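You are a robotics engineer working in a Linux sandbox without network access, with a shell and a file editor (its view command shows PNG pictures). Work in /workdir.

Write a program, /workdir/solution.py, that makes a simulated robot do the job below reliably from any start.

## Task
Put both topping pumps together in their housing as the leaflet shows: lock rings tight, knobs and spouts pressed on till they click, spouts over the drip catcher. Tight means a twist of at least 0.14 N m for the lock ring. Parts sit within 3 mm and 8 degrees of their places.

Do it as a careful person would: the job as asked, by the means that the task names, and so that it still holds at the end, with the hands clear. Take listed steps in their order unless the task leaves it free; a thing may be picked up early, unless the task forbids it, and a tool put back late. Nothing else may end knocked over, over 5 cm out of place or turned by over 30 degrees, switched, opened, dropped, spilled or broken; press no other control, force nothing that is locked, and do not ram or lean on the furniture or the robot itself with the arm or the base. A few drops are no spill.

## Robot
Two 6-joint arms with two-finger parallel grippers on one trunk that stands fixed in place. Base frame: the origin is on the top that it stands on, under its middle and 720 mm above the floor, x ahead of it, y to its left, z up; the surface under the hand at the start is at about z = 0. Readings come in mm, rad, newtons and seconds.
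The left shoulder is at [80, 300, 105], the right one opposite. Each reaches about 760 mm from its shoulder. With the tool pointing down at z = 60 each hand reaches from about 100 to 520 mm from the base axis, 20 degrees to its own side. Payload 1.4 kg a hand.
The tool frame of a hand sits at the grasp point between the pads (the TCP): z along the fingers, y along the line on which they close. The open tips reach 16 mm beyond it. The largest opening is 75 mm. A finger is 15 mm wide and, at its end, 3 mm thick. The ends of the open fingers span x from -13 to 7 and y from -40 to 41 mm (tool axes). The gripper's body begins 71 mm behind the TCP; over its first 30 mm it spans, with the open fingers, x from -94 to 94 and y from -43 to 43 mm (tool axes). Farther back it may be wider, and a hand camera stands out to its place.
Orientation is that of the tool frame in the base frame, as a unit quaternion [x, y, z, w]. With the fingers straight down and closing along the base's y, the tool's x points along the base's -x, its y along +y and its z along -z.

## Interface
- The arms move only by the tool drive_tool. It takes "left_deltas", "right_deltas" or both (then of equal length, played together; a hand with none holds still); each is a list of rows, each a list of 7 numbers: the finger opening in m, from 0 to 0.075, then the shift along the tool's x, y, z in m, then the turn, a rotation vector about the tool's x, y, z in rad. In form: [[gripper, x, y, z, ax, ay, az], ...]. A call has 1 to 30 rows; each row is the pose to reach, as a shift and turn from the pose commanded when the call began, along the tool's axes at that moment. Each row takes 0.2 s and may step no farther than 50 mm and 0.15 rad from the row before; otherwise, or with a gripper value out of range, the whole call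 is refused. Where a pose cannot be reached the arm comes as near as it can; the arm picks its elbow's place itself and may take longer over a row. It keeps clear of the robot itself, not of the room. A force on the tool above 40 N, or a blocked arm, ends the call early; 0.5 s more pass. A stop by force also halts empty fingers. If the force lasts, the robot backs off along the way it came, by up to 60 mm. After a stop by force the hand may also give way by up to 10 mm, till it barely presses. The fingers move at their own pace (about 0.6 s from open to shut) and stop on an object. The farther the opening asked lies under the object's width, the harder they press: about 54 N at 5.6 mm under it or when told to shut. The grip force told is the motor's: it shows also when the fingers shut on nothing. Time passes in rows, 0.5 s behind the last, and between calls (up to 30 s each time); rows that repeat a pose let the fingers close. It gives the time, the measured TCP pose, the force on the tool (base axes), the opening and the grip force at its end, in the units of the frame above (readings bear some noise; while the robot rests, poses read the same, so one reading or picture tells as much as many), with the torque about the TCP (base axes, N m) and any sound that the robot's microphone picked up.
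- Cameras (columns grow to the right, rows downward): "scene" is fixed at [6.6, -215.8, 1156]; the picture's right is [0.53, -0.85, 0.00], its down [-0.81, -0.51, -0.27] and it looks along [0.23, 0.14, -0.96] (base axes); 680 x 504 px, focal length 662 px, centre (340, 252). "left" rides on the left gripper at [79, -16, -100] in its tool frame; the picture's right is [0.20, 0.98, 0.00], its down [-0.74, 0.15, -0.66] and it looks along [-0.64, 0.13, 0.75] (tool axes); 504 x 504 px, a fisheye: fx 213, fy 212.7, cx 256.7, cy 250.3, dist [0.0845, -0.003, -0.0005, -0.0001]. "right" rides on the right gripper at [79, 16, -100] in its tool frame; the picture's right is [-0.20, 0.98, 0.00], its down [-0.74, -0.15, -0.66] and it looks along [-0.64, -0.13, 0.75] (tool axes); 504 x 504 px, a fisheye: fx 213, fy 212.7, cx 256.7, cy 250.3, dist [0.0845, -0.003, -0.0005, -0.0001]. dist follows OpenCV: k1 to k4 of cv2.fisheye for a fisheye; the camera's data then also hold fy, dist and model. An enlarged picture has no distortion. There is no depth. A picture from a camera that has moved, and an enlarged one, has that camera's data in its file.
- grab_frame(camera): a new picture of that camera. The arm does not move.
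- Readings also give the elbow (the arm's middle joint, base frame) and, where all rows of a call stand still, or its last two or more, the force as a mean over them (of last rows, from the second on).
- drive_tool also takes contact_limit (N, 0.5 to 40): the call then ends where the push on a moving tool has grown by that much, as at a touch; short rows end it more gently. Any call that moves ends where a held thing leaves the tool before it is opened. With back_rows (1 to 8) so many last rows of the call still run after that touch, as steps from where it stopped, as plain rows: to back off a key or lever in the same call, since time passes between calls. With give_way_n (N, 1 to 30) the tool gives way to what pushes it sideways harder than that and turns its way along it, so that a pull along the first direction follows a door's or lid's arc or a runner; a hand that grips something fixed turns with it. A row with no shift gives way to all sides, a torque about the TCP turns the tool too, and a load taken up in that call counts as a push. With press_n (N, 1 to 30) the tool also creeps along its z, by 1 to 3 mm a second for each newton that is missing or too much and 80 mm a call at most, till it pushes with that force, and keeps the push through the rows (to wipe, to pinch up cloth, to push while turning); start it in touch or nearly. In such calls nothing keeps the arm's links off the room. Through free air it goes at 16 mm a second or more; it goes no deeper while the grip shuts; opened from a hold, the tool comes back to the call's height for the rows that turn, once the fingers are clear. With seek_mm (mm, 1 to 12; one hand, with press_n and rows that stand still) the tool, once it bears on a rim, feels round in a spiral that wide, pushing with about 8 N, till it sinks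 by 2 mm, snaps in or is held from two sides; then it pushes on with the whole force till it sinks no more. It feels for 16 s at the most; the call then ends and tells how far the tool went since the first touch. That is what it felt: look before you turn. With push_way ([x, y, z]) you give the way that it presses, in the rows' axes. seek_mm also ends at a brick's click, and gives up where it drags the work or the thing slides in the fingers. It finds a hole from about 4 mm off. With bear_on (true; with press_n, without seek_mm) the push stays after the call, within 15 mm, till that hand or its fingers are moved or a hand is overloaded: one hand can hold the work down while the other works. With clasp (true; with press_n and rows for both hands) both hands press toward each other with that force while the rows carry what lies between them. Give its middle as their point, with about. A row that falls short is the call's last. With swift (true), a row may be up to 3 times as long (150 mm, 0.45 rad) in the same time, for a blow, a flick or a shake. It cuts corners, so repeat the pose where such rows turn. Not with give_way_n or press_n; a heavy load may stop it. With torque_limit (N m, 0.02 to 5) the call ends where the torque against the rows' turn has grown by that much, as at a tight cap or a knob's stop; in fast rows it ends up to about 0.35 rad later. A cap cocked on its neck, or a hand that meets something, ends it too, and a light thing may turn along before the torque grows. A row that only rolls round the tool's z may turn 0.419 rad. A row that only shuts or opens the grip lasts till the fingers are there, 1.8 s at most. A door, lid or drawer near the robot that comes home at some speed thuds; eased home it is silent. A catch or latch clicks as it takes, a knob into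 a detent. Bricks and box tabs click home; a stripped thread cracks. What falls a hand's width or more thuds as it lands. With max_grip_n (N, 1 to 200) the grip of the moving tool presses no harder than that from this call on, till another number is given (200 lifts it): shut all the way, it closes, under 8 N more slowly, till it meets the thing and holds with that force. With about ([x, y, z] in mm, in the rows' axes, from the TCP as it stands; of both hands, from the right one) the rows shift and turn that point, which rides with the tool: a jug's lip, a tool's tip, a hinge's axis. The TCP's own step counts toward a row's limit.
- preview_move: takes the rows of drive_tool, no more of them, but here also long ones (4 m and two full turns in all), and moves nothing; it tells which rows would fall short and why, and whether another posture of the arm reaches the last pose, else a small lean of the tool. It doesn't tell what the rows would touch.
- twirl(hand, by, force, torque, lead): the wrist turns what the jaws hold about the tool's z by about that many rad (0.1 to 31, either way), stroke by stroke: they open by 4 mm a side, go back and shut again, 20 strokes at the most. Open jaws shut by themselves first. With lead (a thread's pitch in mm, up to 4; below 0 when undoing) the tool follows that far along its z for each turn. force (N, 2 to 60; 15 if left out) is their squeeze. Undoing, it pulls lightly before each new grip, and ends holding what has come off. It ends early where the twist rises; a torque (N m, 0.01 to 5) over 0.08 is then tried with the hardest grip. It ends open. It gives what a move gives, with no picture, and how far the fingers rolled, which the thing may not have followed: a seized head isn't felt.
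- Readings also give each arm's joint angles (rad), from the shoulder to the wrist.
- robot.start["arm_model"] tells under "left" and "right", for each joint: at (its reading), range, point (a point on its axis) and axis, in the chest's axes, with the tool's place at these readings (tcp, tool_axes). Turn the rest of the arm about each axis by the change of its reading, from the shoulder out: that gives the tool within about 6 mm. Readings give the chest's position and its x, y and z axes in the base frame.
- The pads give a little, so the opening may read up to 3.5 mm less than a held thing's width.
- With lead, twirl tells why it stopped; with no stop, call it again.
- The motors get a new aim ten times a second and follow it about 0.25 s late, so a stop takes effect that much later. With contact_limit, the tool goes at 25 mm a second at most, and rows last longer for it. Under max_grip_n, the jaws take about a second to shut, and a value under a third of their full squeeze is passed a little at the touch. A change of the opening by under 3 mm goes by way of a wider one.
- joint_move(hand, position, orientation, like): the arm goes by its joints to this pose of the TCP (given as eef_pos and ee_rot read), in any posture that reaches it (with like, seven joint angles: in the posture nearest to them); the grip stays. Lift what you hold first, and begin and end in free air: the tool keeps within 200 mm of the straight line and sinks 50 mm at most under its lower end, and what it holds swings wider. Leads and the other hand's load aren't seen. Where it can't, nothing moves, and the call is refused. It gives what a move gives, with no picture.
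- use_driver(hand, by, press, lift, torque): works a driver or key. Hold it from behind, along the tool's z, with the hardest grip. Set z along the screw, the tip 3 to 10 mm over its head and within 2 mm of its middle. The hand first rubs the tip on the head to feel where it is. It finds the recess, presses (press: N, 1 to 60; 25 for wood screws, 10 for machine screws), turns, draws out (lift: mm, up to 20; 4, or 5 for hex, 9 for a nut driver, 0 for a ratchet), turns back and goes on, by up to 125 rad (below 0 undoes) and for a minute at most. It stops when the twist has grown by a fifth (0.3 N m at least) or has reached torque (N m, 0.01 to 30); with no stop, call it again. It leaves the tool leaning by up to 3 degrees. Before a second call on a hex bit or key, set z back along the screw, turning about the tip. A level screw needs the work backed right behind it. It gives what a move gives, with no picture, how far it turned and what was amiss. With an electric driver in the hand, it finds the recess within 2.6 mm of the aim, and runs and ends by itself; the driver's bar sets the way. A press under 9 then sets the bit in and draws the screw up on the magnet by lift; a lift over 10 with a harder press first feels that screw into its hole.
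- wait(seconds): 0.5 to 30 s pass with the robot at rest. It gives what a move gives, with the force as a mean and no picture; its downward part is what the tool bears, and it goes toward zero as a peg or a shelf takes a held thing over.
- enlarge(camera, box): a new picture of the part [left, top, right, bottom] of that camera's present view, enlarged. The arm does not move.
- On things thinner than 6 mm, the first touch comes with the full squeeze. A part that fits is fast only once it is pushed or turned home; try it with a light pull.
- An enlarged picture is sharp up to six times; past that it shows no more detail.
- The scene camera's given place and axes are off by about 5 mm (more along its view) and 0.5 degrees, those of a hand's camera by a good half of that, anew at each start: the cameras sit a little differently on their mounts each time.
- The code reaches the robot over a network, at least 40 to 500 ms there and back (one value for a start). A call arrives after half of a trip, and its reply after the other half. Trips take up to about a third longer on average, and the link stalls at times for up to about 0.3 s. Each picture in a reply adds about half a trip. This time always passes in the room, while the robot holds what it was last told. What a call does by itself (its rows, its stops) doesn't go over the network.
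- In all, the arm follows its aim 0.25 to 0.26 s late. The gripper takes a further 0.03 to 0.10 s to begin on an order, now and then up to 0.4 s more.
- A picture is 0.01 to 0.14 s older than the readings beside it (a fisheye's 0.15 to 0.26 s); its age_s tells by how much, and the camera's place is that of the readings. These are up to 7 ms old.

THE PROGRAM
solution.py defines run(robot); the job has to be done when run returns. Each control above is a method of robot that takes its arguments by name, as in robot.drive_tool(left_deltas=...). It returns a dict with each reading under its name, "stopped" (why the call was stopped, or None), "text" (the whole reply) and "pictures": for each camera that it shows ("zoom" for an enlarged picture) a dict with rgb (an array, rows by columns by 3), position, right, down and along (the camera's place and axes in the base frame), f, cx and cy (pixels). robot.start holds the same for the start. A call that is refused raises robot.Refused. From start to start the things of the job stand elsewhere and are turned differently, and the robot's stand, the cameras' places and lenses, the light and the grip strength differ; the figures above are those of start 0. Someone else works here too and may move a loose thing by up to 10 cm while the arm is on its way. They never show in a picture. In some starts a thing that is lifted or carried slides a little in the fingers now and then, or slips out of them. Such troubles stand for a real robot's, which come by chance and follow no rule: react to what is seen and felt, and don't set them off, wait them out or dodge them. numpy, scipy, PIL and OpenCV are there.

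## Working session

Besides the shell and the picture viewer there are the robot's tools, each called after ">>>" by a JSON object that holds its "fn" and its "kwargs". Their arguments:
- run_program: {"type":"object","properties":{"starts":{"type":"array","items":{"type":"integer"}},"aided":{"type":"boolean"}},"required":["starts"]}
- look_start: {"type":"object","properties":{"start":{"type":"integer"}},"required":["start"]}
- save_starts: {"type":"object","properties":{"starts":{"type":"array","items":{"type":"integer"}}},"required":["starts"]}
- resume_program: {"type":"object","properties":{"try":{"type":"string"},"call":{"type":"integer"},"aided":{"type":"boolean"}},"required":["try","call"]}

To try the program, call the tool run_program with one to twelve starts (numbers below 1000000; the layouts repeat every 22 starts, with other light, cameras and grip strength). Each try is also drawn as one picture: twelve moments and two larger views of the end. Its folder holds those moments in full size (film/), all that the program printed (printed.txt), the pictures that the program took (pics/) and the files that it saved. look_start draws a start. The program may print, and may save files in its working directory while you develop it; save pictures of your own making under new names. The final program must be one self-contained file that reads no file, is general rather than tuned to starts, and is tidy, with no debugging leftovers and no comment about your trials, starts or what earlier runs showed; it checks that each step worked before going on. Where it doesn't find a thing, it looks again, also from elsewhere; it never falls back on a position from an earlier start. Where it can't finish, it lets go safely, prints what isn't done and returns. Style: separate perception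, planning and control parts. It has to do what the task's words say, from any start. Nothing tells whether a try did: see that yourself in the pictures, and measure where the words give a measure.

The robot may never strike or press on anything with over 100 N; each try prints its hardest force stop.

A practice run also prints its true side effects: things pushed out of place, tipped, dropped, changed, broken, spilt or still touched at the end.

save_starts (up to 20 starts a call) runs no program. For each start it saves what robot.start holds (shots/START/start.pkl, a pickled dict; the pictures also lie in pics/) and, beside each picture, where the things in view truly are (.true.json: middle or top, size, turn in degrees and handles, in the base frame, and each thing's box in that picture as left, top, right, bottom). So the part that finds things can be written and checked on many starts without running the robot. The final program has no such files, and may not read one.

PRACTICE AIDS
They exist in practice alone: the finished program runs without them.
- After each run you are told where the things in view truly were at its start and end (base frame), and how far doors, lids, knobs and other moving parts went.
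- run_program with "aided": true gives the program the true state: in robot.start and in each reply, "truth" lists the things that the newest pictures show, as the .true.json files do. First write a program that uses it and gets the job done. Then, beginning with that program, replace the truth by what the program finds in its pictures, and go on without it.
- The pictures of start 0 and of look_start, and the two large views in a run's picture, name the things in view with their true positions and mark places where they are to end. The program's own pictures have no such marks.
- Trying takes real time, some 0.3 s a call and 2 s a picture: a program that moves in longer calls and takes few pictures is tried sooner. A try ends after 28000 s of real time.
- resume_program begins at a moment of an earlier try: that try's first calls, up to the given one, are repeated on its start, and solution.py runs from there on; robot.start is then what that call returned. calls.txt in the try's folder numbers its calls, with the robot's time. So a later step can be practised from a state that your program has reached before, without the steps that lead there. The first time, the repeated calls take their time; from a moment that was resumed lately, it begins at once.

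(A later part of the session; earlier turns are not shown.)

```bash
cd /workdir && cat src/3_control.py; sed -n 1,290p src/4_task.py
```

```text
# ======================================================================================================
# CONTROL
# ======================================================================================================

class Setback(Exception):
    """A step didn't go as planned; it can be planned anew."""


class Rig:
    """The calls to the robot, in joint angles as they are read."""

    def __init__(self, robot):
        self.robot, self.reading = robot, robot.start
        self.aim = {hand: self.joints(hand) for hand in HANDS}   # what the motors were last told
        self.lag = {hand: np.zeros(6) for hand in HANDS}         # how far a loaded arm stays behind that
        self.opening = dict.fromkeys(HANDS, FULL_OPENING)
        self.sounds, self.slipped = [], False                    # since the last grip

    def joints(self, hand):
        return mirrored(hand, np.delete(self.reading[f"{hand}_joint angles"], 2) - [0, 0, 0, 0, PI / 2, 0])

    def width(self, hand):
        return self.reading[f"{hand}_width"]

    def force(self, hand):
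        return np.array(self.reading.get(f"{hand}_mean force", self.reading[f"{hand}_ft_force"]))

    def heard(self, *sounds):
        return any(sound in heard for heard in self.sounds for sound in sounds)

    def mount(self, hand):
        return inv(tool_pose(hand, self.joints(hand))) @ camera_pose(self.robot.start["pictures"][hand])

    def picture(self, camera, box=None):
        reply = self.robot.enlarge(camera=camera, box=box) if box else self.robot.grab_frame(camera=camera)
        return reply["pictures"]["zoom" if box else camera]

    def box_around(self, camera, point, size):
        """The part of a camera's view that shows so many mm around a point in its axes, or None."""
        picture = self.robot.start["pictures"][camera]
        if not in_picture(picture, point, 8):
            return None
        half = np.clip(size / 2 * picture["f"] / norm(point), 42, 125)
        centre = pixels_of(picture, point).clip(half, np.array(picture["rgb"].shape[1::-1]) - half)
        return np.r_[centre - half, centre + half].astype(int).tolist()

    def drive(self, rows, **options):
        """Takes the hands through rows of joint angles. Gives why they were stopped, or None."""
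        for at in range(0, len(next(iter(rows.values()))), 30):
            for hand, joints in rows.items():
                steps = to_step(inv(tool_pose(hand, self.aim[hand])) @ tool_pose(hand, joints[at:at + 30]))
                openings = np.full(len(steps), self.opening[hand])
                options[f"{hand}_deltas"] = np.c_[openings / 1000, steps[:, :3] / 1000, steps[:, 3:]].tolist()
            try:
                self.reading = self.robot.drive_tool(**options)
            except self.robot.Refused as refusal:
                raise Setback(f"a move was refused: {refusal}") from refusal
            stopped = self.reading["stopped"]
            self.sounds.append(str(self.reading.get("heard")))
            self.slipped |= "left the tool" in str(stopped)
            for hand, joints in rows.items():
                goal, short = joints[at:at + 30][-1], f"{hand} hand out of reach" in self.reading["text"]
                if short and not close_to(*tool_pose(hand, np.array([goal, self.joints(hand)])), 7, 0.06):
                    stopped = stopped or "the arm fell short"
                self.aim[hand] = self.joints(hand) if stopped else goal
            if stopped:
                return stopped
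        return None

    def follow(self, paths, speed, rest=0, **options):
        """Drives along paths of joint angles at so many mm a second on each leg, then rests for some rows."""
        timed = {}
        for hand, path in paths.items():
            fine = divided(np.vstack([self.aim[hand], path]), 10)
            tools = tool_pose(hand, fine)
            steps = to_step(inv(tools[:-1]) @ tools[1:])
            lengths = np.maximum(norm(steps[:, :3], axis=1), 340 * norm(steps[:, 3:], axis=1))
            timed[hand] = fine, np.r_[0, np.cumsum(lengths.reshape(-1, 10) / np.reshape(speed, (-1, 1)) + 1e-9)]
        count = int(max(times[-1] for _, times in timed.values()) / 0.2) + 2
        share = np.r_[np.arange(0.5, count - 1), count - 1, [count - 1] * rest] / (count - 1)
        return self.drive({hand: np.array([np.interp(share * times[-1], times, angles) for angles in fine.T]).T
                           for hand, (fine, times) in timed.items()}, **options)

    def move(self, paths, speed, weight=0.0, free=True):
        """Moves along paths, making up for a load's weight. Unless free, the hand may end in touch."""
        lift = {hand: joint_give(hand, np.array(path), weight * UP) for hand, path in paths.items()}
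        stopped = self.follow({hand: path + lift[hand] + self.lag[hand] for hand, path in paths.items()}, speed, rest=1)
        if stopped:
            raise Setback(stopped)
        for hand in paths if free else ():
            behind = self.aim[hand] - lift[hand][-1] - self.joints(hand)
            if weight:
                self.lag[hand] += 0.7 * (behind.clip(-0.06, 0.06) - self.lag[hand])
            else:
                self.aim[hand] = self.aim[hand] - 0.7 * behind

    def push(self, hand, joints, force, speed=40, **options):
        """Aims so that the hand, standing at these joint angles, presses straight down with this force."""
        return self.follow({hand: joints + joint_give(hand, joints, -force * UP)}, speed, rest=2, **options)

    def seek(self, hand, down):
        """Feels round for a hole under the held part; down is given in the tool's axes."""
        if not self.drive({hand: self.aim[hand][None]}, press_n=5, seek_mm=5, push_way=down.tolist()):
            self.aim[hand] = self.joints(hand)
            self.push(hand, self.aim[hand], 6, speed=6, contact_limit=0.5)   # only a stop tells where the aim is
        self.lag[hand] = np.zeros(6)

    def grip(self, hand, squeeze):
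        self.opening[hand], self.slipped, self.sounds = 0.0, False, []
        self.drive({hand: self.aim[hand][None]}, max_grip_n=squeeze)
        return self.width(hand)

    def relax(self, hand):
        """Stops pressing, so that the hand won't spring when it lets go."""
        self.lag[hand] = np.zeros(6)
        self.follow({hand: self.joints(hand)}, 80)

    def open(self, hand, opening):
        self.opening[hand], self.lag[hand] = float(opening), np.zeros(6)
        self.drive({hand: self.aim[hand][None]})


# ======================================================================================================
# TASK
# ======================================================================================================

ASIDE = [-1.5, 0.0, 1.0, 1.45, 0.0, 0.0]
SURVEY = [[-0.07, -0.01, 1.77, 1.16, -0.61, 1.78], [-1.15, -0.2, 1.86, 1.09, -0.43, 1.75],
          [-1.64, -0.44, 2.12, 1.41, -0.74, 1.26], [-1.6, -0.41, 1.96, 1.47, -0.25, 1.79],
          [0.75, -0.43, 1.84, 1.46, 0.02, 1.52], [0.36, 0.4, 1.13, 1.32, 0.33, -1.24],
          [0.82, -0.19, 1.81, 1.36, 0.46, -1.55], [-0.2, 0.09, 1.71, 1.18, 0.52, -1.74],
          [-1.03, -0.46, 1.92, 1.47, 0.22, -1.47]]
CAUGHT = 4.5   # a part that stays this far over its aim has caught on something


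class Handler:
    """Looking, taking and letting go."""

    def __init__(self, robot):
        self.rig = Rig(robot)
        self.world = World({hand: self.rig.mount(hand) for hand in HANDS})
        self.random = np.random.default_rng(1)

    @property
    def held(self):
        return next((thing for thing in self.world.things if thing.hand), None)

    def load(self, hand):
        return self.held if self.held and self.held.hand == hand else None

    def tool(self, hand):
        return self.world.cameras[hand].links(self.rig.joints(hand))[-1]

    def joints_for(self, hand, tools):
        joints = self.world.cameras[hand].solve(tools)
        if (joint_room(hand, joints) < -0.02).any():
            raise Setback("the place is out of reach")
        return joints

    # ---- Moving

    def travel(self, hand, goal):
        """Goes to a posture round all that is in the way. Tells whether there was a way."""
        start, load = self.rig.joints(hand), self.load(hand)
        if abs(goal - start).max() < 0.02:
            return True
        space = Space(self.world, hand, [self.rig.joints(OTHER[hand])])
        opening = load.width if load else self.rig.opening[hand]
        path = space.path(start, goal, opening, load, self.random)
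        if path is not None:
            path = divided(path, 12)[1:]
            speeds = np.interp(space.clearance(path, opening, load), [15, space.FAR], [100, 200 if load else 240])
            self.rig.move({hand: path}, speeds, HANDLING[load.kind].weight if load else 0.0)
        return path is not None

    def travel_to(self, hand, tool):
        goal, other = self.joints_for(hand, tool), OTHER[hand]
        if not (self.travel(hand, goal) or self.travel(other, mirrored(other, ASIDE)) and self.travel(hand, goal)):
            raise Setback("there is no clear way")

    def reach(self, hand, *tools, speed=80, free=True):
        """Goes through tool poses in straight lines."""
        line, load = [self.tool(hand)], self.load(hand)
        for tool in tools:
            line += list(nudged(line[-1], np.outer(np.arange(1, 9) / 8, step_between(line[-1], tool))))
        weight = HANDLING[load.kind].weight if load else 0.0
        self.rig.move({hand: self.joints_for(hand, np.array(line[1:]))}, speed, weight, free)

    def back_off(self, hand):
        """Leaves along the fingers, or lifts a held part, as far as the arm can."""
        tool, ways = self.tool(hand), np.linspace(0, STAND_OFF, 9)
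        tools = shift(z=ways) @ tool if self.load(hand) else tool @ shift(z=-ways)
        joints = self.world.cameras[hand].solve(tools)
        joints = joints[:1 + np.cumprod(joint_room(hand, joints[1:]) > 0).sum()]
        gaps = Space(self.world, hand).clearance(joints, self.rig.width(hand), self.load(hand))
        gaps = gaps[np.cumprod(gaps > min(0, gaps[0]) - 2) > 0]
        if farthest := np.argmax(gaps.clip(None, 12) + 0.1 * np.arange(len(gaps))):
            self.reach(hand, tools[farthest])

    # ---- Looking

    def view(self, camera, box=None):
        picture = self.rig.picture(camera, box)
        if camera == "scene":
            return self.world.add_view(camera, picture)
        opening = None if self.rig.opening[camera] < 15 else self.rig.width(camera)
        return self.world.add_view(camera, picture, self.rig.joints(camera), opening)

    def close_up(self, camera, point):
        """A list with an enlarged view of a point, if the camera has it in sight."""
        if camera == "scene":
            pose = camera_pose(self.rig.robot.start["pictures"][camera])
        else:
            pose = self.tool(camera) @ self.world.cameras[camera].mount
        box = self.rig.box_around(camera, carry(inv(pose), point[None])[0], 270)
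        return [self.view(camera, box)] if box else []

    def look(self, hand, point=None):
        """Takes the hand's view and, of a point, those of the other cameras too, and updates the world."""
        self.world.remember(keep=5)
        views = [] if point is None else self.close_up("scene", point) + self.close_up(OTHER[hand], point)
        views.append(self.view(hand))
        self.world.adjust()
        if part := self.held:
            tool = self.tool(part.hand)
            part.pose = tool @ part.in_hand
            self.world.follow(part, views, gripped(tool, part.in_hand))
            part.in_hand = inv(tool) @ part.pose
        if self.world.revise(views):
            self.world.adjust()
        return views

    def scan(self):
        """The scene camera's view of the table, in enlarged tiles."""
        picture = self.rig.robot.start["pictures"]["scene"]
        table = np.mgrid[-40:621:60, -800:641:60, 0:101:100].reshape(3, -1).T
        pixels = pixels_of(picture, carry(inv(camera_pose(picture)), table))
        size = np.array(picture["rgb"].shape[1::-1])
        corners = [size * (x, y) for x in (0, 0.32, 0.64) for y in (0, 0.32, 0.64)]
        return [self.view("scene", np.r_[corner, corner + 0.36 * size].astype(int).tolist()) for corner in corners
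                if (abs(pixels - corner - 0.18 * size) < 0.16 * size).all(1).any()]

    def survey(self):
        """Finds the things and calibrates the arms, from postures above everything on the table."""
        world, rig = self.world, self.rig
        rig.move({hand: [np.r_[rig.joints(hand)[0], 0.1, 1.1, 1.45, 0, rig.joints(hand)[5]], mirrored(hand, ASIDE)]
                  for hand in HANDS}, 200)
        world.discover(self.scan())
        world.adjust()
        for posture in SURVEY:
            rig.move({hand: [mirrored(hand, posture)] for hand in HANDS}, 220)
            for hand in HANDS:
                self.view(hand)
            world.adjust()
            world.discover(world.views, [kind for kind, shape in SHAPES.items() if shape.flat])
        for _ in range(2):
            for view in world.views:
                world.register(view)
            world.adjust(4)
            for thing in list(world.things):
                world.forget(thing)
            world.discover(world.views)
            world.adjust(4)

    def inspect(self, point):
        """Looks at a point with a free hand, from a new side."""
        for hand in sorted(HANDS, key=lambda hand: norm(point - SHOULDER[hand])):
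            if self.load(hand):
                continue
            space = Space(self.world, hand, [self.rig.joints(OTHER[hand])])
            joints, cameras = space.viewpoints(point, (190, 330), self.random)
            before = [unit(view.pose[:3, 3] - point) for view in self.world.views if view.covers(point)]
            sameness = np.max([unit(cameras - point) @ way for way in before + [-UP]], axis=0)
            for goal in joints[np.argsort(sameness - 5 * space.sight(cameras, point).clip(-0.3, 0.15))[:3]]:
                if self.travel(hand, goal):
                    return self.look(hand, point)
        return []

    def search(self, kind, near=None):
        """Looks for a missing thing: near a point first, then all over the table. Tells whether it was found."""
        grid = np.mgrid[80:541:230, -690:571:210, 10:11].reshape(3, -1).T
        points = [] if near is None else [near] + list(near + self.random.normal(0, [40, 40, 0], (2, 3)))
        known = len(self.world.all(kind))
        for point in points + [None] + list(self.random.permutation(grid)) + [None]:
            views = self.scan() if point is None else self.inspect(point)
            if views:
                self.world.discover(views)
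            if len(self.world.all(kind)) > known:
                return True
        return False

    def post_watcher(self, hand, tools, point):
        """Sets the other hand where it sees a point and leaves room for this one's tool poses."""
        other = OTHER[hand]
        postures = [self.rig.joints(hand), *self.joints_for(hand, np.array(tools))]
        choices = plan_watch(self.world, other, self.rig.joints(other), postures, point, self.random)
        any(self.travel(other, goal) for goal in [*choices, mirrored(other, ASIDE)])

    # ---- Taking and letting go

    def approach(self, move):
        """Brings the open fingers round a part, by sight."""
        part, hand, planned = move.part, move.hand, move.take
        self.rig.opening[hand] = Space(self.world, hand).roomiest_opening(planned, move.grasp["width"])
        self.travel_to(hand, planned @ shift(z=-STAND_OFF))
        if all(support_for(part, self.look(hand, point)) < 0.4 for point in (None, part.middle)) and not part.fitted:
            part.failed_grasps.append(move.grasp["pose"])
            if all(support_for(part, self.inspect(part.middle)) < 0.4 for _ in range(2)):
                self.world.forget(part)
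                self.search(part.kind, part.middle)
            raise Setback(f"the {part.kind} wasn't seen where it had been")
        for nearness in (2, 5):
            if not close_to(move.take, planned, 7, 0.15):
                raise Setback(f"the {part.kind} doesn't lie as planned")
            self.reach(hand, move.take @ shift(z=0.8 * (inv(move.take) @ self.tool(hand))[Z, 3]), move.take)
            if not close_to(self.tool(hand), move.take, 6, 0.1):
                break
            self.look(hand)
            if close_to(self.tool(hand), move.take, nearness, 0.025 * nearness):
                return
        part.failed_grasps.append(move.grasp["pose"])
        self.back_off(hand)
        self.disturbed(part, hand)
        raise Setback(f"the fingers didn't get round the {part.kind}")

    def disturbed(self, part, hand):
        """Looks anew for a part that the fingers may have pushed."""
        self.world.remember()
        self.world.loosen(part, spread=part.belief and ADRIFT)
        self.look(hand, part.middle)

    def take(self, move):
        part, hand, width = move.part, move.hand, move.grasp["width"]
        self.approach(move)
        self.world.remember()
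        opening, part.width = self.rig.opening[hand], self.rig.grip(hand, HANDLING[part.kind].squeeze)
        if not max(0.4, width - 5) < part.width < width + 5.5:
            part.failed_grasps.append(move.grasp["pose"])
            self.rig.open(hand, opening)
            self.back_off(hand)
            self.disturbed(part, hand)
            raise Setback(f"the fingers missed the {part.kind}")
        self.world.loosen(part)
        part.hand, part.in_hand = hand, inv(move.grasp["pose"])
        if part.lift:
            self.reach(hand, *shift(z=[0, part.lift]) @ slide_clear(part) @ self.tool(hand))
            part.lift = LIFT

    def let_go(self, part):
        hand = part.hand
        self.world.remember()
        self.rig.relax(hand)
        part.pose, part.hand = self.tool(hand) @ part.in_hand, None
        self.rig.open(hand, Space(self.world, hand).roomiest_opening(self.tool(hand), part.width + 1))
        self.world.loosen(part)

    def align(self, move, height):
        """Brings the held part, by sight, right over its place."""
        part, hand = move.part, move.hand
        for _ in range(4):
            self.look(hand, move.place.mouth)
            if not close_to(inv(part.in_hand), move.grasp["pose"], 6, 0.15):
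                raise Setback(f"the {part.kind} slid in the fingers")
            wanted = shift(z=height) @ move.give
            if close_to(part.pose, wanted @ part.in_hand, 3.5, 0.05):
                return
            if not close_to(self.tool(hand), wanted, 25, 0.3):
                raise Setback("the place has moved")
            self.reach(hand, wanted)

    def height(self, move):
        """How far the held part is over its place."""
        return self.tool(move.hand)[Z, 3] - move.give[Z, 3]

    def lower(self, move, height, depth, aside=0j, feel=False):
        """Lowers the held part between two heights over its place. Gives how far it fell short."""
        hand, gate = move.hand, max(depth, height - 20)
        self.align(move, height)
        self.reach(hand, *shift(aside.real, aside.imag, [height, gate]) @ move.give, speed=25, free=False)
        if feel and self.height(move) > gate + CAUGHT:
            self.rig.seek(hand, -self.tool(hand)[Z, :3])
            aside = complex(*(self.tool(hand) - move.give)[:2, 3])
        if gate > depth and self.height(move) < gate + CAUGHT:
            self.reach(hand, shift(aside.real, aside.imag, depth) @ move.give, speed=50, free=False)
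        return self.height(move) - depth

    def insert(self, move, height, depth, snug=False):
        """Lowers the held part into or onto something; where it catches, it feels round and tries a little aside."""
        for attempt, aside in enumerate((0j, 0j, 2 + 0j, -1 + 2j, -1 - 2j)):
            if self.lower(move, height, depth, aside, feel=snug or attempt > 1) < CAUGHT or self.rig.heard("snap"):
                return
            self.reach(move.hand, shift(z=height - self.height(move)) @ self.tool(move.hand))
        move.part.failed_grasps.append(inv(move.part.in_hand))
        raise Setback("it didn't go in")

    def set_down(self, move):
        self.travel_to(move.hand, shift(z=move.place.rise) @ move.give)
        if move.place.base:
            self.insert(move, move.place.rise, -1.5, snug=True)
        elif self.lower(move, move.place.rise, -1.5) > 16:
            self.back_off(move.hand)
            move.part.stopovers = ()
            raise Setback("something is in the way")
        self.let_go(move.part)
        self.back_off(move.hand)
        self.look(move.hand, move.part.middle)


@dataclass
class Step:
```

```bash
cd /workdir && sed -n 290,546p src/4_task.py
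```

```text
class Step:
    """One step of the leaflet."""
    kind: str
    base: str            # the kind of thing that the part goes into or onto
    seat: tuple          # its place there; x is mirrored for the left pump
    stops: tuple         # heights above that place at which it is lined up
    drop: float = 0.0    # the height at which it is let go
    sides: tuple = (-1, 1)
    clicks: bool = False
    play: float = 5.0    # how far aside of its place it may be seen


STEPS = [
    Step("jar", "housing", (51.7, 33, 12), (80,)),
    Step("body", "jar", (0, 16, 14), (98, 18)),
    Step("ball", "body", (0, 0, 2), (122,), drop=112),
    Step("spring", "body", (0, 0, 8), (116,), drop=80),
    Step("plunger", "body", (0, 0, 78), (45,), play=14),
    Step("ring", "body", (0, 0, 108), (63, 14), play=10),
    Step("brown knob", "plunger", (0, 0, 74), (18,), sides=(-1,), clicks=True),
    Step("red knob", "plunger", (0, 0, 74), (18,), sides=(1,), clicks=True),
    Step("spout", "body", (0, -54.3, 91.4), (19,), clicks=True),
    Step("catcher", "housing", (0, -67.5, 6.2), (14,), sides=(0,)),
]
THREAD = 4 * PI   # a ring turns this far till it is tight
TWIST = 0.25      # N m


class Assembly(Handler):
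    """The leaflet's steps."""
    PATIENCE = 12   # setbacks for each part

    def __init__(self, robot):
        super().__init__(robot)
        self.fitted = {}   # (kind, side) -> the part
        self.done = set()  # (kind, side) of those that are also tight, clicked home and turned right

    def open_sides(self, step):
        return [side for side in step.sides if (step.kind, side) not in self.fitted]

    def place(self, step, side):
        base = self.fitted.get((step.base, side)) or self.world.all(step.base)[0]
        x, y, z = step.seat
        return Place(shift(side * x, y, z + step.drop), step.stops[0] - step.drop, base)

    def assemble(self):
        self.survey()
        for kind in self.world.missing():
            if kind in self.world.missing():
                self.search(kind)
        for step in STEPS:
            while self.open_sides(step):
                self.persist(step.kind, self.make_move, step)
            for side in step.sides:
                if finish := {"ring": self.tighten, "spout": self.point_spout}.get(step.kind):
                    self.persist(step.kind, finish, step, side)
                self.done.add((step.kind, side))

    def persist(self, kind, action, *subject):
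        """Repeats an action, with ever less berth, until it tells that it is through."""
        spent, upset = 0, False
        while spent < self.PATIENCE:
            try:
                if upset:
                    self.recover()
                if action(*subject, daring=min(spent // 2, 3)):
                    return
                spent, upset = spent + 0.5, False
            except Setback as setback:
                print(f"{kind}: {setback}")
                spent, upset = spent + 1, True
        raise Setback(f"too many setbacks with the {kind}")

    def make_move(self, step, daring):
        """Brings one part of a step to its place, or nearer to it. Tells whether it is there."""
        for kind in (step.base, step.kind):
            if not [thing for thing in self.world.all(kind) if kind == step.base or not thing.fitted]:
                if not self.search(kind):
                    raise Setback(f"the {kind} wasn't found")
        parts = [self.held] if self.held else [part for part in self.world.all(step.kind) if not part.fitted]
        places = {self.place(step, side): side for side in self.open_sides(step)}
        move = plan_move(self.world, parts, list(places), self.random, daring)
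        if not move:
            self.inspect(parts[self.random.integers(len(parts))].middle)
            raise Setback("no grasp was found")
        tools = [move.take] * (not self.held) + [move.give, shift(z=move.place.rise) @ move.give]
        self.post_watcher(move.hand, tools, move.place.mouth)
        if not self.held:
            self.take(move)
        if move.place not in places:
            self.set_down(move)
            return False
        self.put_in(step, move, places[move.place])
        return True

    def put_in(self, step, move, side):
        part, hand = move.part, move.hand
        self.travel_to(hand, shift(z=move.place.rise) @ move.give)
        stops = [stop - step.drop for stop in step.stops]
        if step.kind == "ring":   # over the rod, then onto the neck; once there it takes the thread and must not rise
            self.insert(replace(move, place=Place(shift(z=66), base=self.fitted["plunger", side])), 26, -19)
            self.lower(move, stops[1], -1.5, feel=True)
        else:
            for height, depth in zip(stops, stops[1:] + [0 if step.drop or step.clicks else -1.5]):
                self.insert(move, height, depth, snug=step.kind == "spout")
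        if step.clicks:
            self.press_home(move)
        self.let_go(part)
        part.fitted, part.lift = True, 0.0 if step.clicks or step.kind == "ring" else move.place.rise
        self.fitted[step.kind, side] = part
        for thing in self.world.things:
            if thing.fitted or thing.kind == "housing":
                self.world.loosen(thing, spread=thing.fitted and SEATED)
        self.world.loosen(part, self.seat(step, side), SEATED)
        self.back_off(hand)
        self.check_seat(step, side, hand)

    def press_home(self, move):
        """Presses the held part down, ever harder, till it clicks."""
        hand = move.hand
        for force in (4, 7, 10, 14, 18, 23, 28, 0):
            if self.rig.heard("snap", "click"):
                return
            self.rig.push(hand, self.joints_for(hand, shift(z=self.height(move)) @ move.give), force)
        move.part.failed_grasps.append(inv(move.part.in_hand))
        self.back_off(hand)
        raise Setback("it didn't click")

    def seat(self, step, side):
        return shift(z=-step.drop) @ self.place(step, side).pose

    def check_seat(self, step, side, hand):
        """Looks whether a part sits where it should. If it is twice seen elsewhere, it counts as loose again."""
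        part = self.fitted[step.kind, side]
        point = self.place(step, side).mouth
        views = self.look(hand, point)
        for needed in (1.0, 2.0):
            pose = self.world.astray(part, self.seat(step, side), step.play, views, needed)
            if pose is None:
                return
            if needed < 2:
                views += self.inspect(pose[:3, 3])
        nearby = close_to(pose, self.seat(step, side), 25, 0.5)
        if part.lift or not nearby:
            del self.fitted[step.kind, side]
            part.fitted, part.lift = False, part.lift if nearby else LIFT
            self.world.loosen(part, pose, nearby and ADRIFT)
            raise Setback(f"the {part.kind} doesn't sit in its place")

    def point_spout(self, step, side, daring):
        """Looks where a spout points, and swivels it if that isn't straight over the tray."""
        spout, place = self.fitted["spout", side], replace(self.place(step, side), rise=0.0)
        self.world.remember()
        self.world.loosen(spout, spread=SWIVELLING)
        views = self.inspect(spout.middle)
        self.world.follow(spout, views, near_to(place.pose, SWIVELLING))
        if support_for(spout, views) < 2:
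            raise Setback("the spout wasn't seen well")
        if abs(step_between(spout.pose, place.pose)[3 + Z]) < 0.075 + 0.015 * daring:
            return True
        if not (move := plan_touch_up(self.world, spout, place, daring)):
            raise Setback("no grasp was found")
        self.post_watcher(move.hand, [move.take, move.give], spout.middle)
        self.take(move)
        try:
            self.reach(move.hand, move.give, speed=25, free=False)
        finally:
            self.let_go(spout)
            self.world.loosen(spout, spread=SWIVELLING)
        self.back_off(move.hand)
        return False

    def tighten(self, _, side, daring):
        """Screws a ring on, stroke by stroke, till a fresh grip can't turn it any more."""
        ring = self.fitted["ring", side]
        if not (stroke := plan_stroke(self.world, ring, daring)):
            raise Setback("there is no room to turn it")
        hand, arc, entry = stroke
        self.post_watcher(hand, ring.pose @ arc[::4], ring.middle)
        self.rig.opening[hand] = opening_for(RING_WIDTH)
        self.travel_to(hand, ring.pose @ arc[entry] @ shift(z=-STAND_OFF))
        self.look(hand)
        self.reach(hand, ring.pose @ arc[entry])
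        joints, tight = self.joints_for(hand, ring.pose @ arc), False
        self.world.remember()
        self.world.loosen(ring, self.fitted["body", side].pose @ shift(z=105), SCREWED)
        for _ in range(20):
            turned, resisted = self.stroke(hand, joints, 20 + 5 * daring, feel=ring.screwed > 1.4 * THREAD)
            ring.screwed = ring.screwed * (ring.screwed <= 1.4 * THREAD or resisted) + turned
            if resisted and turned < 0.5:
                if tight := ring.screwed > 0.7 * THREAD:
                    break
                ring.screwed = max(0, ring.screwed - self.stroke(hand, joints[::-1], 30)[0])
        self.swing(hand, joints, entry)
        self.back_off(hand)
        if not tight:
            raise Setback("it didn't get tight")
        return True

    def progress(self, hand, joints):
        """Which of these postures the hand has."""
        return norm(joints - self.rig.joints(hand), axis=1).argmin()

    def swing(self, hand, joints, goal):
        """Takes the open hand along an arc of postures to one of them."""
        now = self.progress(hand, joints)
        self.rig.move({hand: joints[np.linspace(now, goal, abs(now - goal) + 1).round().astype(int)]}, 240)

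    def stroke(self, hand, joints, squeeze, feel=False):
        """Turns a ring along an arc of postures. Gives how far it went, and whether the twist stopped it."""
        self.swing(hand, joints, 0)
        stopped = "the fingers missed it"
        if abs(self.rig.grip(hand, squeeze) - RING_WIDTH) < 6:
            if feel:
                self.rig.seek(hand, -self.tool(hand)[Z, :3])
            stopped = self.rig.follow({hand: joints + joint_give(hand, joints, -3 * UP)}, 150, rest=1, torque_limit=TWIST)
        self.rig.relax(hand)
        self.rig.open(hand, opening_for(RING_WIDTH))
        if stopped and "torque" not in stopped:
            raise Setback(stopped)
        return self.progress(hand, joints) * ARC_STEP, bool(stopped)

    def recover(self):
        """Gets clear after a setback, and looks for a part that has slipped."""
        part = self.held
        if part and (self.rig.slipped or self.rig.width(part.hand) < 0.4 * part.width):
            hand, part.hand = part.hand, None
            self.world.forget(part)
            self.rig.open(hand, opening_for(part.width))
            self.back_off(hand)
            self.search(part.kind, self.tool(hand)[:3, 3] * [1, 1, 0.1])
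        for hand in HANDS:
            if Space(self.world, hand).clearance(self.rig.joints(hand)[None], self.rig.width(hand))[0] < 8:
                self.back_off(hand)

    def clear_hands(self, daring):
        """Sets down what is held and takes both hands away."""
        if self.held:
            if not (move := plan_set_down(self.world, self.held, self.random, daring)):
                raise Setback("there is no room to set it down")
            self.set_down(move)
        return all([self.travel(hand, mirrored(hand, ASIDE)) for hand in HANDS * 2][2:])


def run(robot):
    job = Assembly(robot)
    for stage in (job.assemble, lambda: job.persist("hands", job.clear_hands)):
        try:
            job.recover()
            stage()
        except Setback as setback:
            print(f"Stopped: {setback}.")
    undone = [("left ", "", "right ")[side + 1] + step.kind for step in STEPS for side in step.sides
              if (step.kind, side) not in job.done]
    print("Not done: " + ", ".join(undone) if undone else "Both pumps are put together.")
```

```bash
cd /workdir && cat src/2_planning.py
```

```text
# ======================================================================================================
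# PLANNING
# ======================================================================================================

# The arm as balls (x, y, z, radius). Those far from the fingertips are swollen, as their place is less sure.
FINGER = np.array([(x, y, z, r) for z, y, r, xs in [
    (14, 1.5, 2.5, (-4.5, 4.5)), (6, 2, 3, (-12, -4, 4.5)), (-3, 2.7, 4, (-19, -8, 4)), (-13, 4, 6, (-27, -12, 3)),
    (-25, 6, 8.5, (-36, -17, 1)), (-38, 9, 12, (-49, -25, -1)), (-54, 12, 16, (-60, -32, -4)), (-58, 12, 16, (-85,))]
    for x in xs])
PALM = np.array([(x, y, -78, 19) for x in (-82, -56, -31, -6) for y in (-31, 0, 31)] + [(-82, 0, -98, 23)]
                + [(-44, 0, z, 36) for z in (-110, -140, -170)])
CAMERA = np.array([(86, 17, -108, 26), (55, 13, -113, 18), (28, 10, -116, 18), (2, 7, -119, 18)])
LIMBS = {3: np.array([(-45, 0, 74, 39), (-80, 0, 74, 41), (-45, 0, 30, 42), (0, 0, 0, 46)]),
         2: np.array([(-60, 0, z, 42) for z in (200, 160, 120, 80)] + [(-55, 0, 25, 58), (0, 0, 0, 60)]),
         1: np.array([(0, 0, z, 44) for z in (205, 160, 115, 70)])}
LIMB_BALLS = sum(len(balls) for balls in LIMBS.values())
# The stand and the arms' feet, with the berth that the robot insists on.
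STAND = np.array([post(53, 0, 35), post(48, 35, 105), post(28, 105, 250, x=-12), post(44, 250, 700, x=-35)]
                 + [solid for y in (-300, 300) for solid in (block(14, 106, y - 113, y + 113, 0, 60, 40),
                                                             post(57, 0, 160, 65, y))])
FOOT_PLATES = np.array([block(25, 95, y - 100, y + 100, -100, 100) for y in (-300, 300)])
POINTING_DOWN = turn(Y, PI)
STAND_OFF = 55.0   # the hand comes and leaves along its fingers for this far
BRUSH = 1.5        # the fingertips may brush what is under them
RING_WIDTH = 47.0
ARC_STEP = PI / 24


def opening_for(width):
    return np.minimum(width + 11, FULL_OPENING)


def moved_balls(pose, balls):
    centres = carry(pose, balls[..., :3])
    return np.concatenate([centres, np.broadcast_to(balls[..., 3:], centres.shape[:-1] + (1,))], -1)


def finger_balls(opening):
    finger = FINGER + np.multiply.outer(opening, [[0, 0.5, 0, 0]])
    return np.concatenate([finger, finger * [1, -1, 1, 1]], -2)


@cache
def outline_balls(kind):
    """Small balls on a thing's outline, to keep it clear while it is carried."""
    rims = SHAPES[kind].hull.reshape(-1, 2, 16, 3)[:, :, ::2]
    rims = np.concatenate([rims + (np.roll(rims, 1, 2) - rims) * t for t in np.arange(6) / 6], 2)
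    points = np.concatenate([rims[:, 0] + (rims[:, 1] - rims[:, 0]) * t for t in (0, 1, 0.5, 0.25, 0.75)]).reshape(-1, 3)
    kept = points[:1]
    for point in points:
        if norm(kept - point, axis=1).min() > 5 + SHAPES[kind].radius / 4:
            kept = np.vstack([kept, point])
    return np.c_[kept, np.full(len(kept), 2.0)]


def shortest_way(lengths, clear, checks):
    """The nodes on a short way from node 0 to node 1, or None. An edge is checked only when a best way uses it."""
    parents, queue = {}, [(0.0, 0.0, 0, 0)]
    while queue and checks and 1 not in parents:
        _, so_far, node, parent = heapq.heappop(queue)
        if node in parents:
            continue
        checks -= 1
        if node == 0 or clear(parent, node):
            parents[node] = parent
            for after in set(range(len(lengths))) - set(parents):
                way = so_far + lengths[node, after]
                heapq.heappush(queue, (way + 1.5 * lengths[after, 1] - 9 * (after == 1), way, after, node))
    if 1 not in parents:
        return None
    order = [1]
    while order[0]:
        order.insert(0, parents[order[0]])
    return order


class Space:
    """The room that one arm has: among the things, the robot's stand and the other arm."""
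    FAR = 40.0

    def __init__(self, world, hand, other_postures=(), without=(), daring=0.0):
        self.hand, self.model, self.daring = hand, world.cameras[hand], daring
        self.bodies = [(np.eye(4), STAND[i:j]) for i, j in ((0, 4), (4, 6), (6, 8))]
        self.bodies += [(inv(thing.pose), thing.shape.solids) for thing in world.things
                        if not thing.hand and thing not in without]
        for joints in other_postures:
            balls = Space(world, OTHER[hand]).balls(joints, FULL_OPENING)
            self.bodies.append((np.eye(4), np.array([post(r + 5, z - r - 5, z + r + 5, x, y) for x, y, z, r in balls
                                                     if not 2.5 < r < 16])))

    def balls(self, joints, opening, load=None):
        links = self.model.links(joints)
        groups = [finger_balls(opening), CAMERA * [1, MIRROR[self.hand], 1, 1], PALM]
        if load is not None:
            groups.insert(0, moved_balls(load.in_hand, outline_balls(load.kind)))
        return np.concatenate([moved_balls(links[-1], balls) for balls in groups]
                              + [moved_balls(links[i], balls) for i, balls in LIMBS.items()], -2)

    def gaps(self, balls):
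        """For each ball the gap to the nearest obstacle but the table, up to FAR."""
        flat = balls.reshape(-1, 4)
        gap = np.full(len(flat), self.FAR)
        for to_body, solids in self.bodies:
            low, high = (solids[:, :3] - solids[:, 3:6]).min(0), (solids[:, :3] + solids[:, 3:6]).max(0)
            points = to_body[:3, :3] @ flat[:, :3].T + to_body[:3, 3:]
            near = np.flatnonzero(np.maximum(low[:, None] - points, points - high[:, None]).max(0) < flat[:, 3] + gap)
            gap[near] = np.minimum(gap[near], solid_distance(points.T[near], solids) - flat[near, 3])
        return gap.reshape(balls.shape[:-1])

    def clearances(self, joints, opening, load=None):
        """For each row of joint angles the least gap at the fingertips and the load, and that of all the rest."""
        balls = self.balls(joints, opening, load)
        small = balls[:, :-2, 3] < 5
        balls[:, :-2, Z] += BRUSH * small
        gap = np.minimum(self.gaps(balls[:, :-2]), balls[:, :-2, Z] - balls[:, :-2, 3])
        hand, limbs = balls[:, :-LIMB_BALLS], balls[:, -8:]
        apart = np.sqrt(abs((hand[..., None, :3] ** 2).sum(-1) + (limbs[:, None, :, :3] ** 2).sum(-1)
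                            - 2 * hand[..., :3] @ np.swapaxes(limbs[..., :3], 1, 2)))
        from_itself = (apart - hand[..., 3:] - limbs[:, None, :, 3]).min((1, 2)) + 5
        return np.where(small, gap, self.FAR).min(1), np.minimum(np.where(small, self.FAR, gap).min(1), from_itself)

    def clearance(self, joints, opening, load=None):
        return np.minimum(*self.clearances(joints, opening, load))

    def roomiest_opening(self, tool, width):
        """The opening with which the fingers, on their way to a tool pose, keep farthest from everything."""
        openings = opening_for(width + np.arange(0, 17, 4))
        tools = tool @ shift(z=-np.arange(0, STAND_OFF, 12))
        balls = moved_balls(tools[:, None], finger_balls(openings))
        gaps = np.minimum(self.gaps(balls), balls[..., Z] - balls[..., 3] + 2)
        return float(openings[np.exp(-gaps / 2).sum((0, 2)).argmin()])

    def rate(self, stages, openings):
        """The cost of each candidate, inf where it fails. Each stage holds one tool pose for each candidate."""
        strain, solutions = np.zeros(len(openings)), []
        for tools in stages:
            alive = np.flatnonzero(np.isfinite(strain))
            joints = np.zeros((len(strain), 6))
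            joints[alive] = found = self.model.solve(tools[alive])
            room = np.nan_to_num(np.minimum(found[:, 2] - 0.45, 1.3 - abs(found[:, 4]))) / 2
            room = np.minimum(room, joint_room(self.hand, found))
            solutions.append(joints)
            room[abs(joints - solutions[0])[alive].max(1) > 1.2] = 0
            strain[alive] = np.maximum(strain[alive], np.where(room > 0.04, 3 * np.exp(-room.clip(0) / 0.08), np.inf))
        gaps = np.full((2, len(strain)), self.FAR)
        for joints in solutions:
            alive = np.flatnonzero(np.isfinite(strain) & (gaps.min(0) > -self.daring))
            if len(alive):
                gaps[:, alive] = np.minimum(gaps[:, alive], self.clearances(joints[alive], openings[alive]))
        crowding = 2 * np.exp(-gaps.clip(-10) / [[1.5], [5]]).sum(0)
        return np.where(gaps.min(0) > -self.daring, strain + crowding, np.inf)

    def access(self, poses, grasps, rise, stand_off):
        """For each grasp the cost of reaching a part at the best of some poses that look alike, and that pose."""
        tools = (poses @ grasps["pose"][:, None]).reshape(-1, 4, 4)
        tips = carry(tools, finger_balls(grasps["width"].repeat(len(poses)))[:, [0, 1, len(FINGER), len(FINGER) + 1], :3])
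        hopeful = (tools[:, Z, Z] < 0.2) & (tips[..., Z].min(1) > 2.5 - BRUSH)
        hopeful[hopeful] = joint_room(self.hand, solve_joints(self.hand, tools[hopeful])) > -0.08
        cost = np.full(len(tools), np.inf)
        tools, openings = tools[hopeful], opening_for(grasps["width"]).repeat(len(poses))[hopeful]
        stages = [tools, shift(z=rise) @ tools, tools @ shift(z=-stand_off), tools @ shift(z=-stand_off / 2),
                  shift(z=rise / 2) @ tools]
        low_camera = (1 - tools[:, Z, :3] @ (CAMERA[0, :3] * [1, 0, 1]) / 75).clip(0)
        cost[hopeful] = self.rate(stages, openings) + 0.8 * (PI - lean(tools)) ** 2 + 1.5 * low_camera
        cost = cost.reshape(len(grasps), len(poses))
        return cost.min(1), cost.argmin(1)

    def path(self, start, goal, opening, load, random):
        """Joint angles to pass from start to goal, by a wide berth if there is one; or None."""
        ends = np.array([start, goal])
        end_gaps, tools = self.clearance(ends, opening, load), self.model.links(ends)[-1]
        retreats = np.vstack([self.model.solve(shift(z=up) @ tools @ shift(z=-back))
                              for up, back in ((0, 40), (40, 0), (30, 30), (0, 90), (90, 0), (70, 70))])

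        def clear(i, j):
            reach = self.balls(np.linspace(nodes[i], nodes[j], 5), opening, load)
            length = norm(np.diff(reach, axis=0), axis=-1).sum(0).max()
            t = np.linspace(0, 1, int(length / 14) + 3)
            needed = np.full(len(t), berth)
            for node, way in ((i, t), (j, 1 - t)):
                if node < 2:
                    needed = np.minimum(needed, min(end_gaps[node] - 1.5, 0.8 * end_gaps[node]) + flare * length * way)
            return (self.clearance(nodes[i] + np.outer(t, nodes[j] - nodes[i]), opening, load) > needed).all()

        for count, spread, berth, flare in ((60, 0.25, 25, 0.25), (150, 0.5, 20, 0.15), (300, 0.9, 14, 0.04)):
            t = random.uniform(-0.3, 1.3, (count, 1)).clip(0, 1)
            vias = start + t * (goal - start) + random.normal(0, spread, (count, 6)) * random.random((count, 1))
            vias[:, 1] -= random.uniform(0, 2 * spread, count)
            vias = np.vstack([retreats, vias]).clip(*(JOINT_RANGE[self.hand] + [[0.06], [-0.06]]))
            vias = vias[self.at_ease(vias) & (abs(solve_joints(self.hand, tool_pose(self.hand, vias)) - vias).max(1) < 1e-3)]
            nodes = np.vstack([ends, vias[self.clearance(vias, opening, load) > berth]])
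            order = shortest_way(norm((nodes[:, None] - nodes) * [1.3, 1.3, 1.1, 1, 1, 1], axis=-1) + 0.15, clear, 2 * count)
            if order:
                return nodes[order]
        return None

    def at_ease(self, joints):
        return (joint_room(self.hand, joints) > 0.05) & (joints[:, 2] > 0.5) & (abs(joints[:, 4]) < 1.2)

    def viewpoints(self, point, distances, random, count=8000):
        """Joint angles from which the hand's camera sees a point past the fingers, and the camera's places."""
        ways = (turn(Z, random.uniform(-PI, PI, count)) @ turn(Y, PI - np.arccos(random.uniform(0.2, 1, count)))
                @ turn(Z, random.uniform(-PI, PI, count)))
        cameras = (shift(*point) @ ways @ shift(z=-random.uniform(*distances, count))
                   @ turn(Y, random.uniform(-0.5, 0.5, count)) @ turn(X, -random.uniform(0.3, 0.65, count)))
        cameras = cameras[self.at_ease(solve_joints(self.hand, cameras @ inv(self.model.mount)))][:400]
        joints = self.model.solve(cameras @ inv(self.model.mount))
        good = self.at_ease(joints)
        good[good] = self.clearance(joints[good], FULL_OPENING) > 28
        return joints[good], cameras[good, :3, 3]

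    def sight(self, cameras, point):
        """For each camera's place, how free its line of sight to the point is: the least gap, as an angle."""
        ways = np.arange(30, 400, 12)
        spots = point + unit(cameras - point)[:, None] * ways[:, None]
        return (self.gaps(np.concatenate([spots, 0 * spots[..., :1]], -1)) / ways.clip(0, 130)).min(1)


@dataclass
class Handling:
    """How a kind of part is gripped."""
    grips: list      # each: poses in the part (the fingers close along y and may tilt about it), width, cost
    backs: tuple     # how far the TCP may stay behind such a point
    squeeze: float   # N
    weight: float    # N


def round_about(point, count):
    return shift(*point) @ turn(Z, np.arange(count) * 2 * PI / count)


ACROSS = turn(Z, PI / 2)
KNOB = Handling([(shift(z=18), 36, 0)], (0, 4, 8, 11), 50, 0.2)
HANDLING = {
    "jar": Handling([(shift(0, y, 86) @ ACROSS, 58, abs(y) / 40) for y in (-30, 0, 30)]
                    + [(round_about((28, y, 88), 2) @ ACROSS, 2.2, 1.5 + abs(y) / 40) for y in (-25, 0, 25)]
                    + [(round_about((0, 54, 88), 2), 2.2, 2.5)], (0,), 35, 0.8),
    "body": Handling([(round_about((0, 0, 104), 16), 33.5, 0)]
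                     + [(round_about((0, y, 89), 2) @ ACROSS, 62, 1.5) for y in (-45, -14, 20)], (1, 6), 50, 2.0),
    "ball": Handling([(shift(z=8), 16, 0)], (9, 10.5, 12, 13.3), 20, 0.15),
    "spring": Handling([(shift(z=z), 23.5, (58 - z) / 30) for z in (58, 45)], (0, 7, 11), 20, 0.1),
    "plunger": Handling([(shift(z=z), 10, (70 - z) / 30) for z in (70, 55)], (0, 9, 11.5, 13.5), 35, 0.4),
    "ring": Handling([(shift(z=9), 46, 0)], (4, 7, 10, 13), 35, 0.2),
    "brown knob": KNOB,
    "red knob": KNOB,
    "spout": Handling([(round_about((0, 0, 18), 24), 17, 0), (round_about((0, 0, 34), 12), 12, 0.5)]
                      + [(shift(0, -18, 48.3) @ turn(Y, roll) @ round_about((0, 0, 0), 2) @ ACROSS, 12, 0.3 + abs(roll))
                         for roll in (0, 0.25, -0.25, 0.5, -0.5, 0.8, -0.8, 1.6, -1.6)], (2, 9, 11, 12.5), 54, 0.5),
    "catcher": Handling([(shift(x, y, 12) @ ACROSS, 40.4 - 6.4 * (abs(x) > 70), abs(x) / 70)
                         for x in (-73, -38, 0, 38, 73) for y in (-13, -6, 0, 6, 13)]
                        + [(shift(x, 0, 12), 52, abs(x) / 70) for x in (-78, -40, 0, 40, 78)]
                        + [(shift(x, y, 13), 2, 0.8 + abs(x) / 50) for x in (-80, -46, -9, 9, 46, 80) for y in (-25, 25)],
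                        (8, 11), 50, 1.0),
}
GRASP = np.dtype([("pose", float, (4, 4)), ("width", float), ("cost", float)])


@cache
def grasps_for(kind):
    """All tool poses, in the part's frame, at which only the pads meet it."""
    handling, found = HANDLING[kind], []
    tilts = np.radians([0, 10, 20, 30, 38, 45, 52, 60, 75, 90, 105, 120, 128, 135, 142, 150, 165, 180])
    tilts = np.zeros(1) if kind == "ball" else np.r_[tilts, -tilts[1:-1]]
    for frames, width, cost in handling.grips:
        balls = np.vstack([finger_balls(width + 9), PALM, CAMERA * [1, 0, 1, 1.2]])
        balls = np.vstack([balls - (0, 0, way, 0) for way in (0, 12, 25, 40)])
        for back in handling.backs:
            for tool in (frames.reshape(-1, 1, 4, 4) @ turn(Y, tilts) @ POINTING_DOWN @ shift(z=-back)).reshape(-1, 4, 4):
                if (solid_distance(carry(tool, balls[:, :3]), SHAPES[kind].solids) > balls[:, 3]).all():
                    found.append((tool, width, cost + (back / 13) ** 3))
    return np.array(found, GRASP)


@cache
def alike(kind):
    """The turns that leave a part looking the same."""
    shape = SHAPES[kind]
    turns = round_about((0, 0, 0), shape.symmetry or 24)
    tilts = {"ball": np.radians([0, -12, 12, -25, 25, -37, 37, -50]), "spring": np.array([0, PI])}.get(kind, np.zeros(1))
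    middle = shift(z=shape.middle[Z])
    return (turns[:, None] @ middle @ turn(Y, tilts) @ inv(middle)).reshape(-1, 4, 4)


@dataclass(eq=False)
class Place:
    """Where a part is let go: on the table, or on the thing that it is fitted to."""
    offset: np.ndarray
    rise: float = LIFT   # it comes straight down from this far above
    base: Thing = None
    cost: float = 0.0

    @property
    def pose(self):
        return self.base.pose @ self.offset if self.base else self.offset

    @property
    def mouth(self):
        """Where the part first meets what it goes onto."""
        return self.pose[:3, 3] + (self.base.shape.hull[:, Z].max() - self.offset[Z, 3] if self.base else LIFT) * UP


@dataclass
class Move:
    """One hand takes a part and lets go of it at a place."""
    part: Thing
    hand: str
    grasp: np.void
    start_turn: np.ndarray   # which of the poses that look alike is meant, where it lies
    place: Place
    end_turn: np.ndarray     # and at the place

    @property
    def take(self):
        return self.part.pose @ self.start_turn @ self.grasp["pose"]

    @property
    def give(self):
        return self.place.pose @ self.end_turn @ (inv(self.part.in_hand) if self.part.hand else self.grasp["pose"])


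class Route:
    """The ways to bring one part to one of its places, setting it down for a new grip where need be."""
    MOVE_COST = 4.0

    def __init__(self, world, part, places, daring):
        self.world, self.part, self.goals = world, part, len(places)
        self.spaces = [Space(world, hand, without=[part], daring=daring) for hand in HANDS]
        self.grasps = grasps_for(part.kind)
        if part.hand:
            self.grasps = np.append(self.grasps, np.array([(inv(part.in_hand), part.width, 0)], GRASP))
        self.places, self.costs, self.turns = [], [], []
        for place in [Place(part.pose, part.lift), *places, *part.stopovers, *self.holders()]:
            self.add(place)
        if part.hand:
            self.costs[0][:], self.turns[0][:] = np.inf, 0
            self.costs[0][HANDS.index(part.hand), -1] = 0
        for pose in part.failed_grasps:
            apart = to_step(inv(pose) @ self.grasps["pose"]) / [8, 8, 8, 0.4, 0.4, 0.4]
            for costs in self.costs[bool(part.hand):]:
                costs += 2 * np.exp(-(apart ** 2).sum(1))

    def holders(self):
        """The free holders on the boards, in which a spout stands upright for a new grip."""
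        for kind, side in (("left board", -1), ("right board", 1)) if self.part.kind == "spout" else ():
            for board in self.world.all(kind):
                space = Space(self.world, "left", without=[self.part, board])
                for offset in round_about((side * 88, -48, 10), 8):
                    if space.gaps(moved_balls(board.pose @ offset, outline_balls("spout"))).min() > 6:
                        yield Place(offset, 20, board, 0.5 + (offset[X, X] < 0.9))

    def add(self, place, useful=None):
        costs, turns = np.full((2, len(self.grasps)), np.inf), np.zeros((2, len(self.grasps)), int)
        stand_off = STAND_OFF / (2 if 0 < len(self.places) <= self.goals else 1)
        for i, space in enumerate(self.spaces):
            some = slice(None) if useful is None else useful[i]
            costs[i, some], turns[i, some] = space.access(place.pose @ alike(self.part.kind), self.grasps[some],
                                                          place.rise, stand_off)
        self.places.append(place)
        self.costs.append(costs + place.cost + self.grasps["cost"] / 2)
        self.turns.append(turns)

    def add_set_downs(self, count, random, all_grasps):
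        """Adds free spots on the table or a board; unless all_grasps, only for the grasps of the two ends."""
        useful = None if all_grasps else np.isfinite(self.costs[:1 + self.goals]).any(0)
        shape, space = self.part.shape, self.spaces[0]
        centre = np.median([thing.middle[Y] for thing in self.world.things if thing.shape.flat])
        for _ in range(150 * count):
            up = shape.rests[random.integers(len(shape.rests)) * (random.random() < 0.7)]
            if up[Z] < self.part.pose[Z, Z] - 0.6 and up[Z] < shape.rests[0, Z]:
                continue
            spot = random.uniform([110, -150], [500, 150]) + [0, random.choice([0, 0, centre, self.part.middle[Y]])]
            pose = shift(*spot) @ turn(Z, random.uniform(-PI, PI)) @ levelling(up) @ shift(*-shape.middle)
            hull = carry(pose, shape.hull)
            foot = hull[hull[:, Z] < hull[:, Z].min() + 12]
            floor = self.world.floor(np.vstack([foot + (x, y, 0) for x in (-10, 10) for y in (-10, 10)]))
            pose = shift(z=floor[0] - hull[:, Z].min()) @ pose
            outline = moved_balls(pose, outline_balls(self.part.kind))
            outline[:, Z] = outline[:, Z].clip(floor[0] + 16)
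            if np.ptp(floor) == 0 and floor[0] < 20 and abs(spot[Y] - centre) < 430 and space.gaps(outline).min() > 13:
                self.add(Place(pose, cost=1.5 * (shape.symmetry == 0 and abs(up[Z]) < 0.5)), useful)
                count -= 1
            if not count:
                break

    def best(self):
        """For each goal the cost of the cheapest way there, and the places on that way."""
        costs = np.array(self.costs).reshape(len(self.costs), -1)
        edges = np.array([(row + costs).min(1) for row in costs]) + self.MOVE_COST
        edges[1:1 + self.goals] = np.inf
        total, ways = edges[0], [[i] for i in range(len(edges))]
        for _ in range(3):
            through = total[:, None] + edges
            ways = [ways[via] + [i] if through[via, i] < total[i] else ways[i] for i, via in enumerate(through.argmin(0))]
            total = np.minimum(total, through.min(0))
        return total[1:1 + self.goals], ways[1:1 + self.goals]

    def first_move(self, way):
        index, self.part.stopovers = way[0], tuple(self.places[i] for i in way[1:-1])
        hand, grasp = np.unravel_index(np.argmin(self.costs[0] + self.costs[index]), self.costs[0].shape)
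        start, end = alike(self.part.kind)[[self.turns[0][hand, grasp], self.turns[index][hand, grasp]]]
        return Move(self.part, HANDS[hand], self.grasps[grasp], start, self.places[index], end)


def plan_move(world, parts, places, random, daring):
    """The first move of the cheapest way to bring one of the parts to one of the places, or None."""
    routes = [Route(world, part, places, daring) for part in parts]
    for effort, good_enough in enumerate((12, 15, 17, 20, 24, 28, 34, 60)):
        for route in routes * (effort > 0):
            route.add_set_downs(10, random, all_grasps=effort > 3)
        totals, ways = zip(*[route.best() for route in routes])
        totals = np.array(totals)
        left_over = totals[::-1, ::-1].clip(0, 16) if totals.shape == (2, 2) else 0
        part, place = np.unravel_index(np.argmin(1.1 * totals + left_over), totals.shape)
        if totals[part, place] < good_enough:
            return routes[part].first_move(ways[part][place])
    return None


def plan_touch_up(world, part, place, daring):
    """A move that sets a part right where it sits, or None."""
    route = Route(world, part, [place], daring)
    return route.first_move([1]) if np.isfinite(route.costs[0] + route.costs[1]).any() else None


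def slide_clear(part):
    """The shift that draws a part away from the arms' foot plates, on which it could catch."""
    hull = carry(part.pose, part.shape.hull)
    hull = hull[hull[:, Z] < max(25, hull[:, Z].min() + 1)]
    slides = 14 * round_about((0, 0, 0), 8)[:, :3, X] * (solid_distance(hull, FOOT_PLATES).min() < 3)
    return shift(*max(slides, key=lambda slide: solid_distance(hull + slide, FOOT_PLATES).min()))


def plan_set_down(world, part, random, daring):
    """A move that puts the held part down anywhere safe, or None."""
    route = Route(world, part, [], daring)
    route.add_set_downs(40, random, all_grasps=False)
    costs = [np.inf] + [(route.costs[0] + costs).min() for costs in route.costs[1:]]
    return route.first_move([np.argmin(costs)]) if np.isfinite(min(costs)) else None


def plan_stroke(world, ring, daring):
    """A long, clear, clockwise turn of a ring: the hand, its poses about the ring, and at which one it can enter."""
    found, count = [], round(2 * PI / ARC_STEP)
    for hand in HANDS:
        space = Space(world, hand, without=[ring], daring=daring)
        for tilt in np.radians([0, 8, 16, 24, 32, -8, -16, -24]):
            grasps = turn(Z, -np.arange(count) * ARC_STEP) @ shift(z=9) @ turn(Y, tilt) @ POINTING_DOWN @ shift(z=-7)
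            tools, openings = ring.pose @ grasps, np.full(count, opening_for(RING_WIDTH))
            clear = np.isfinite(space.rate([tools], openings))
            entry = space.rate([tools, tools @ shift(z=-STAND_OFF), tools @ shift(z=-STAND_OFF / 2)], openings)
            for first in np.flatnonzero(clear & ~np.roll(clear, 1)):
                arc = (first + np.arange(np.argmin(np.roll(clear, -first)))) % count
                worth = (len(arc) - 2) * np.cos(tilt) * (1 if np.isfinite(entry[arc].min()) else 0.3)
                found.append((worth, hand, grasps[arc], entry[arc].argmin()))
    return max(found, key=lambda stroke: stroke[0])[1:] if found else None


def plan_watch(world, hand, now, worker_postures, point, random):
    """Postures, the best first, in which the idle hand is out of the way and sees a point from the side.

    The last of the worker's postures is the one that it has when it is watched."""
    space, worker = Space(world, hand, worker_postures), world.cameras[OTHER[hand]]
    joints, cameras = space.viewpoints(point, (200, 520), random)
    camera_now = space.model.links(now)[-1] @ space.model.mount
    aim = unit(carry(inv(camera_now), point[None]))[0]
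    if aim[Y] < -0.2 and aim[Z] > 0.68 and space.clearance(now[None], FULL_OPENING)[0] > 25:
        joints, cameras = np.vstack([joints, now]), np.vstack([cameras, camera_now[:3, 3]])
    ways = unit(cameras - point)
    workers_way = unit((worker.links(worker_postures[-1])[-1] @ worker.mount)[:3, 3] - point)
    free = Space(world, hand, worker_postures[-1:]).sight(cameras, point)
    effort = norm(joints - now, axis=1)
    cost = (norm(cameras - point, axis=1) / 300 + 3 * (ways @ workers_way) ** 2 + 4 * (ways[:, Z] - 0.5) ** 2
            - 6 * free.clip(-0.4, 0.25) + 0.25 * effort + 0.8 * (effort > 0)
            - space.clearance(joints, FULL_OPENING) / 25)
    return joints[np.argsort(cost)[:4]]
```

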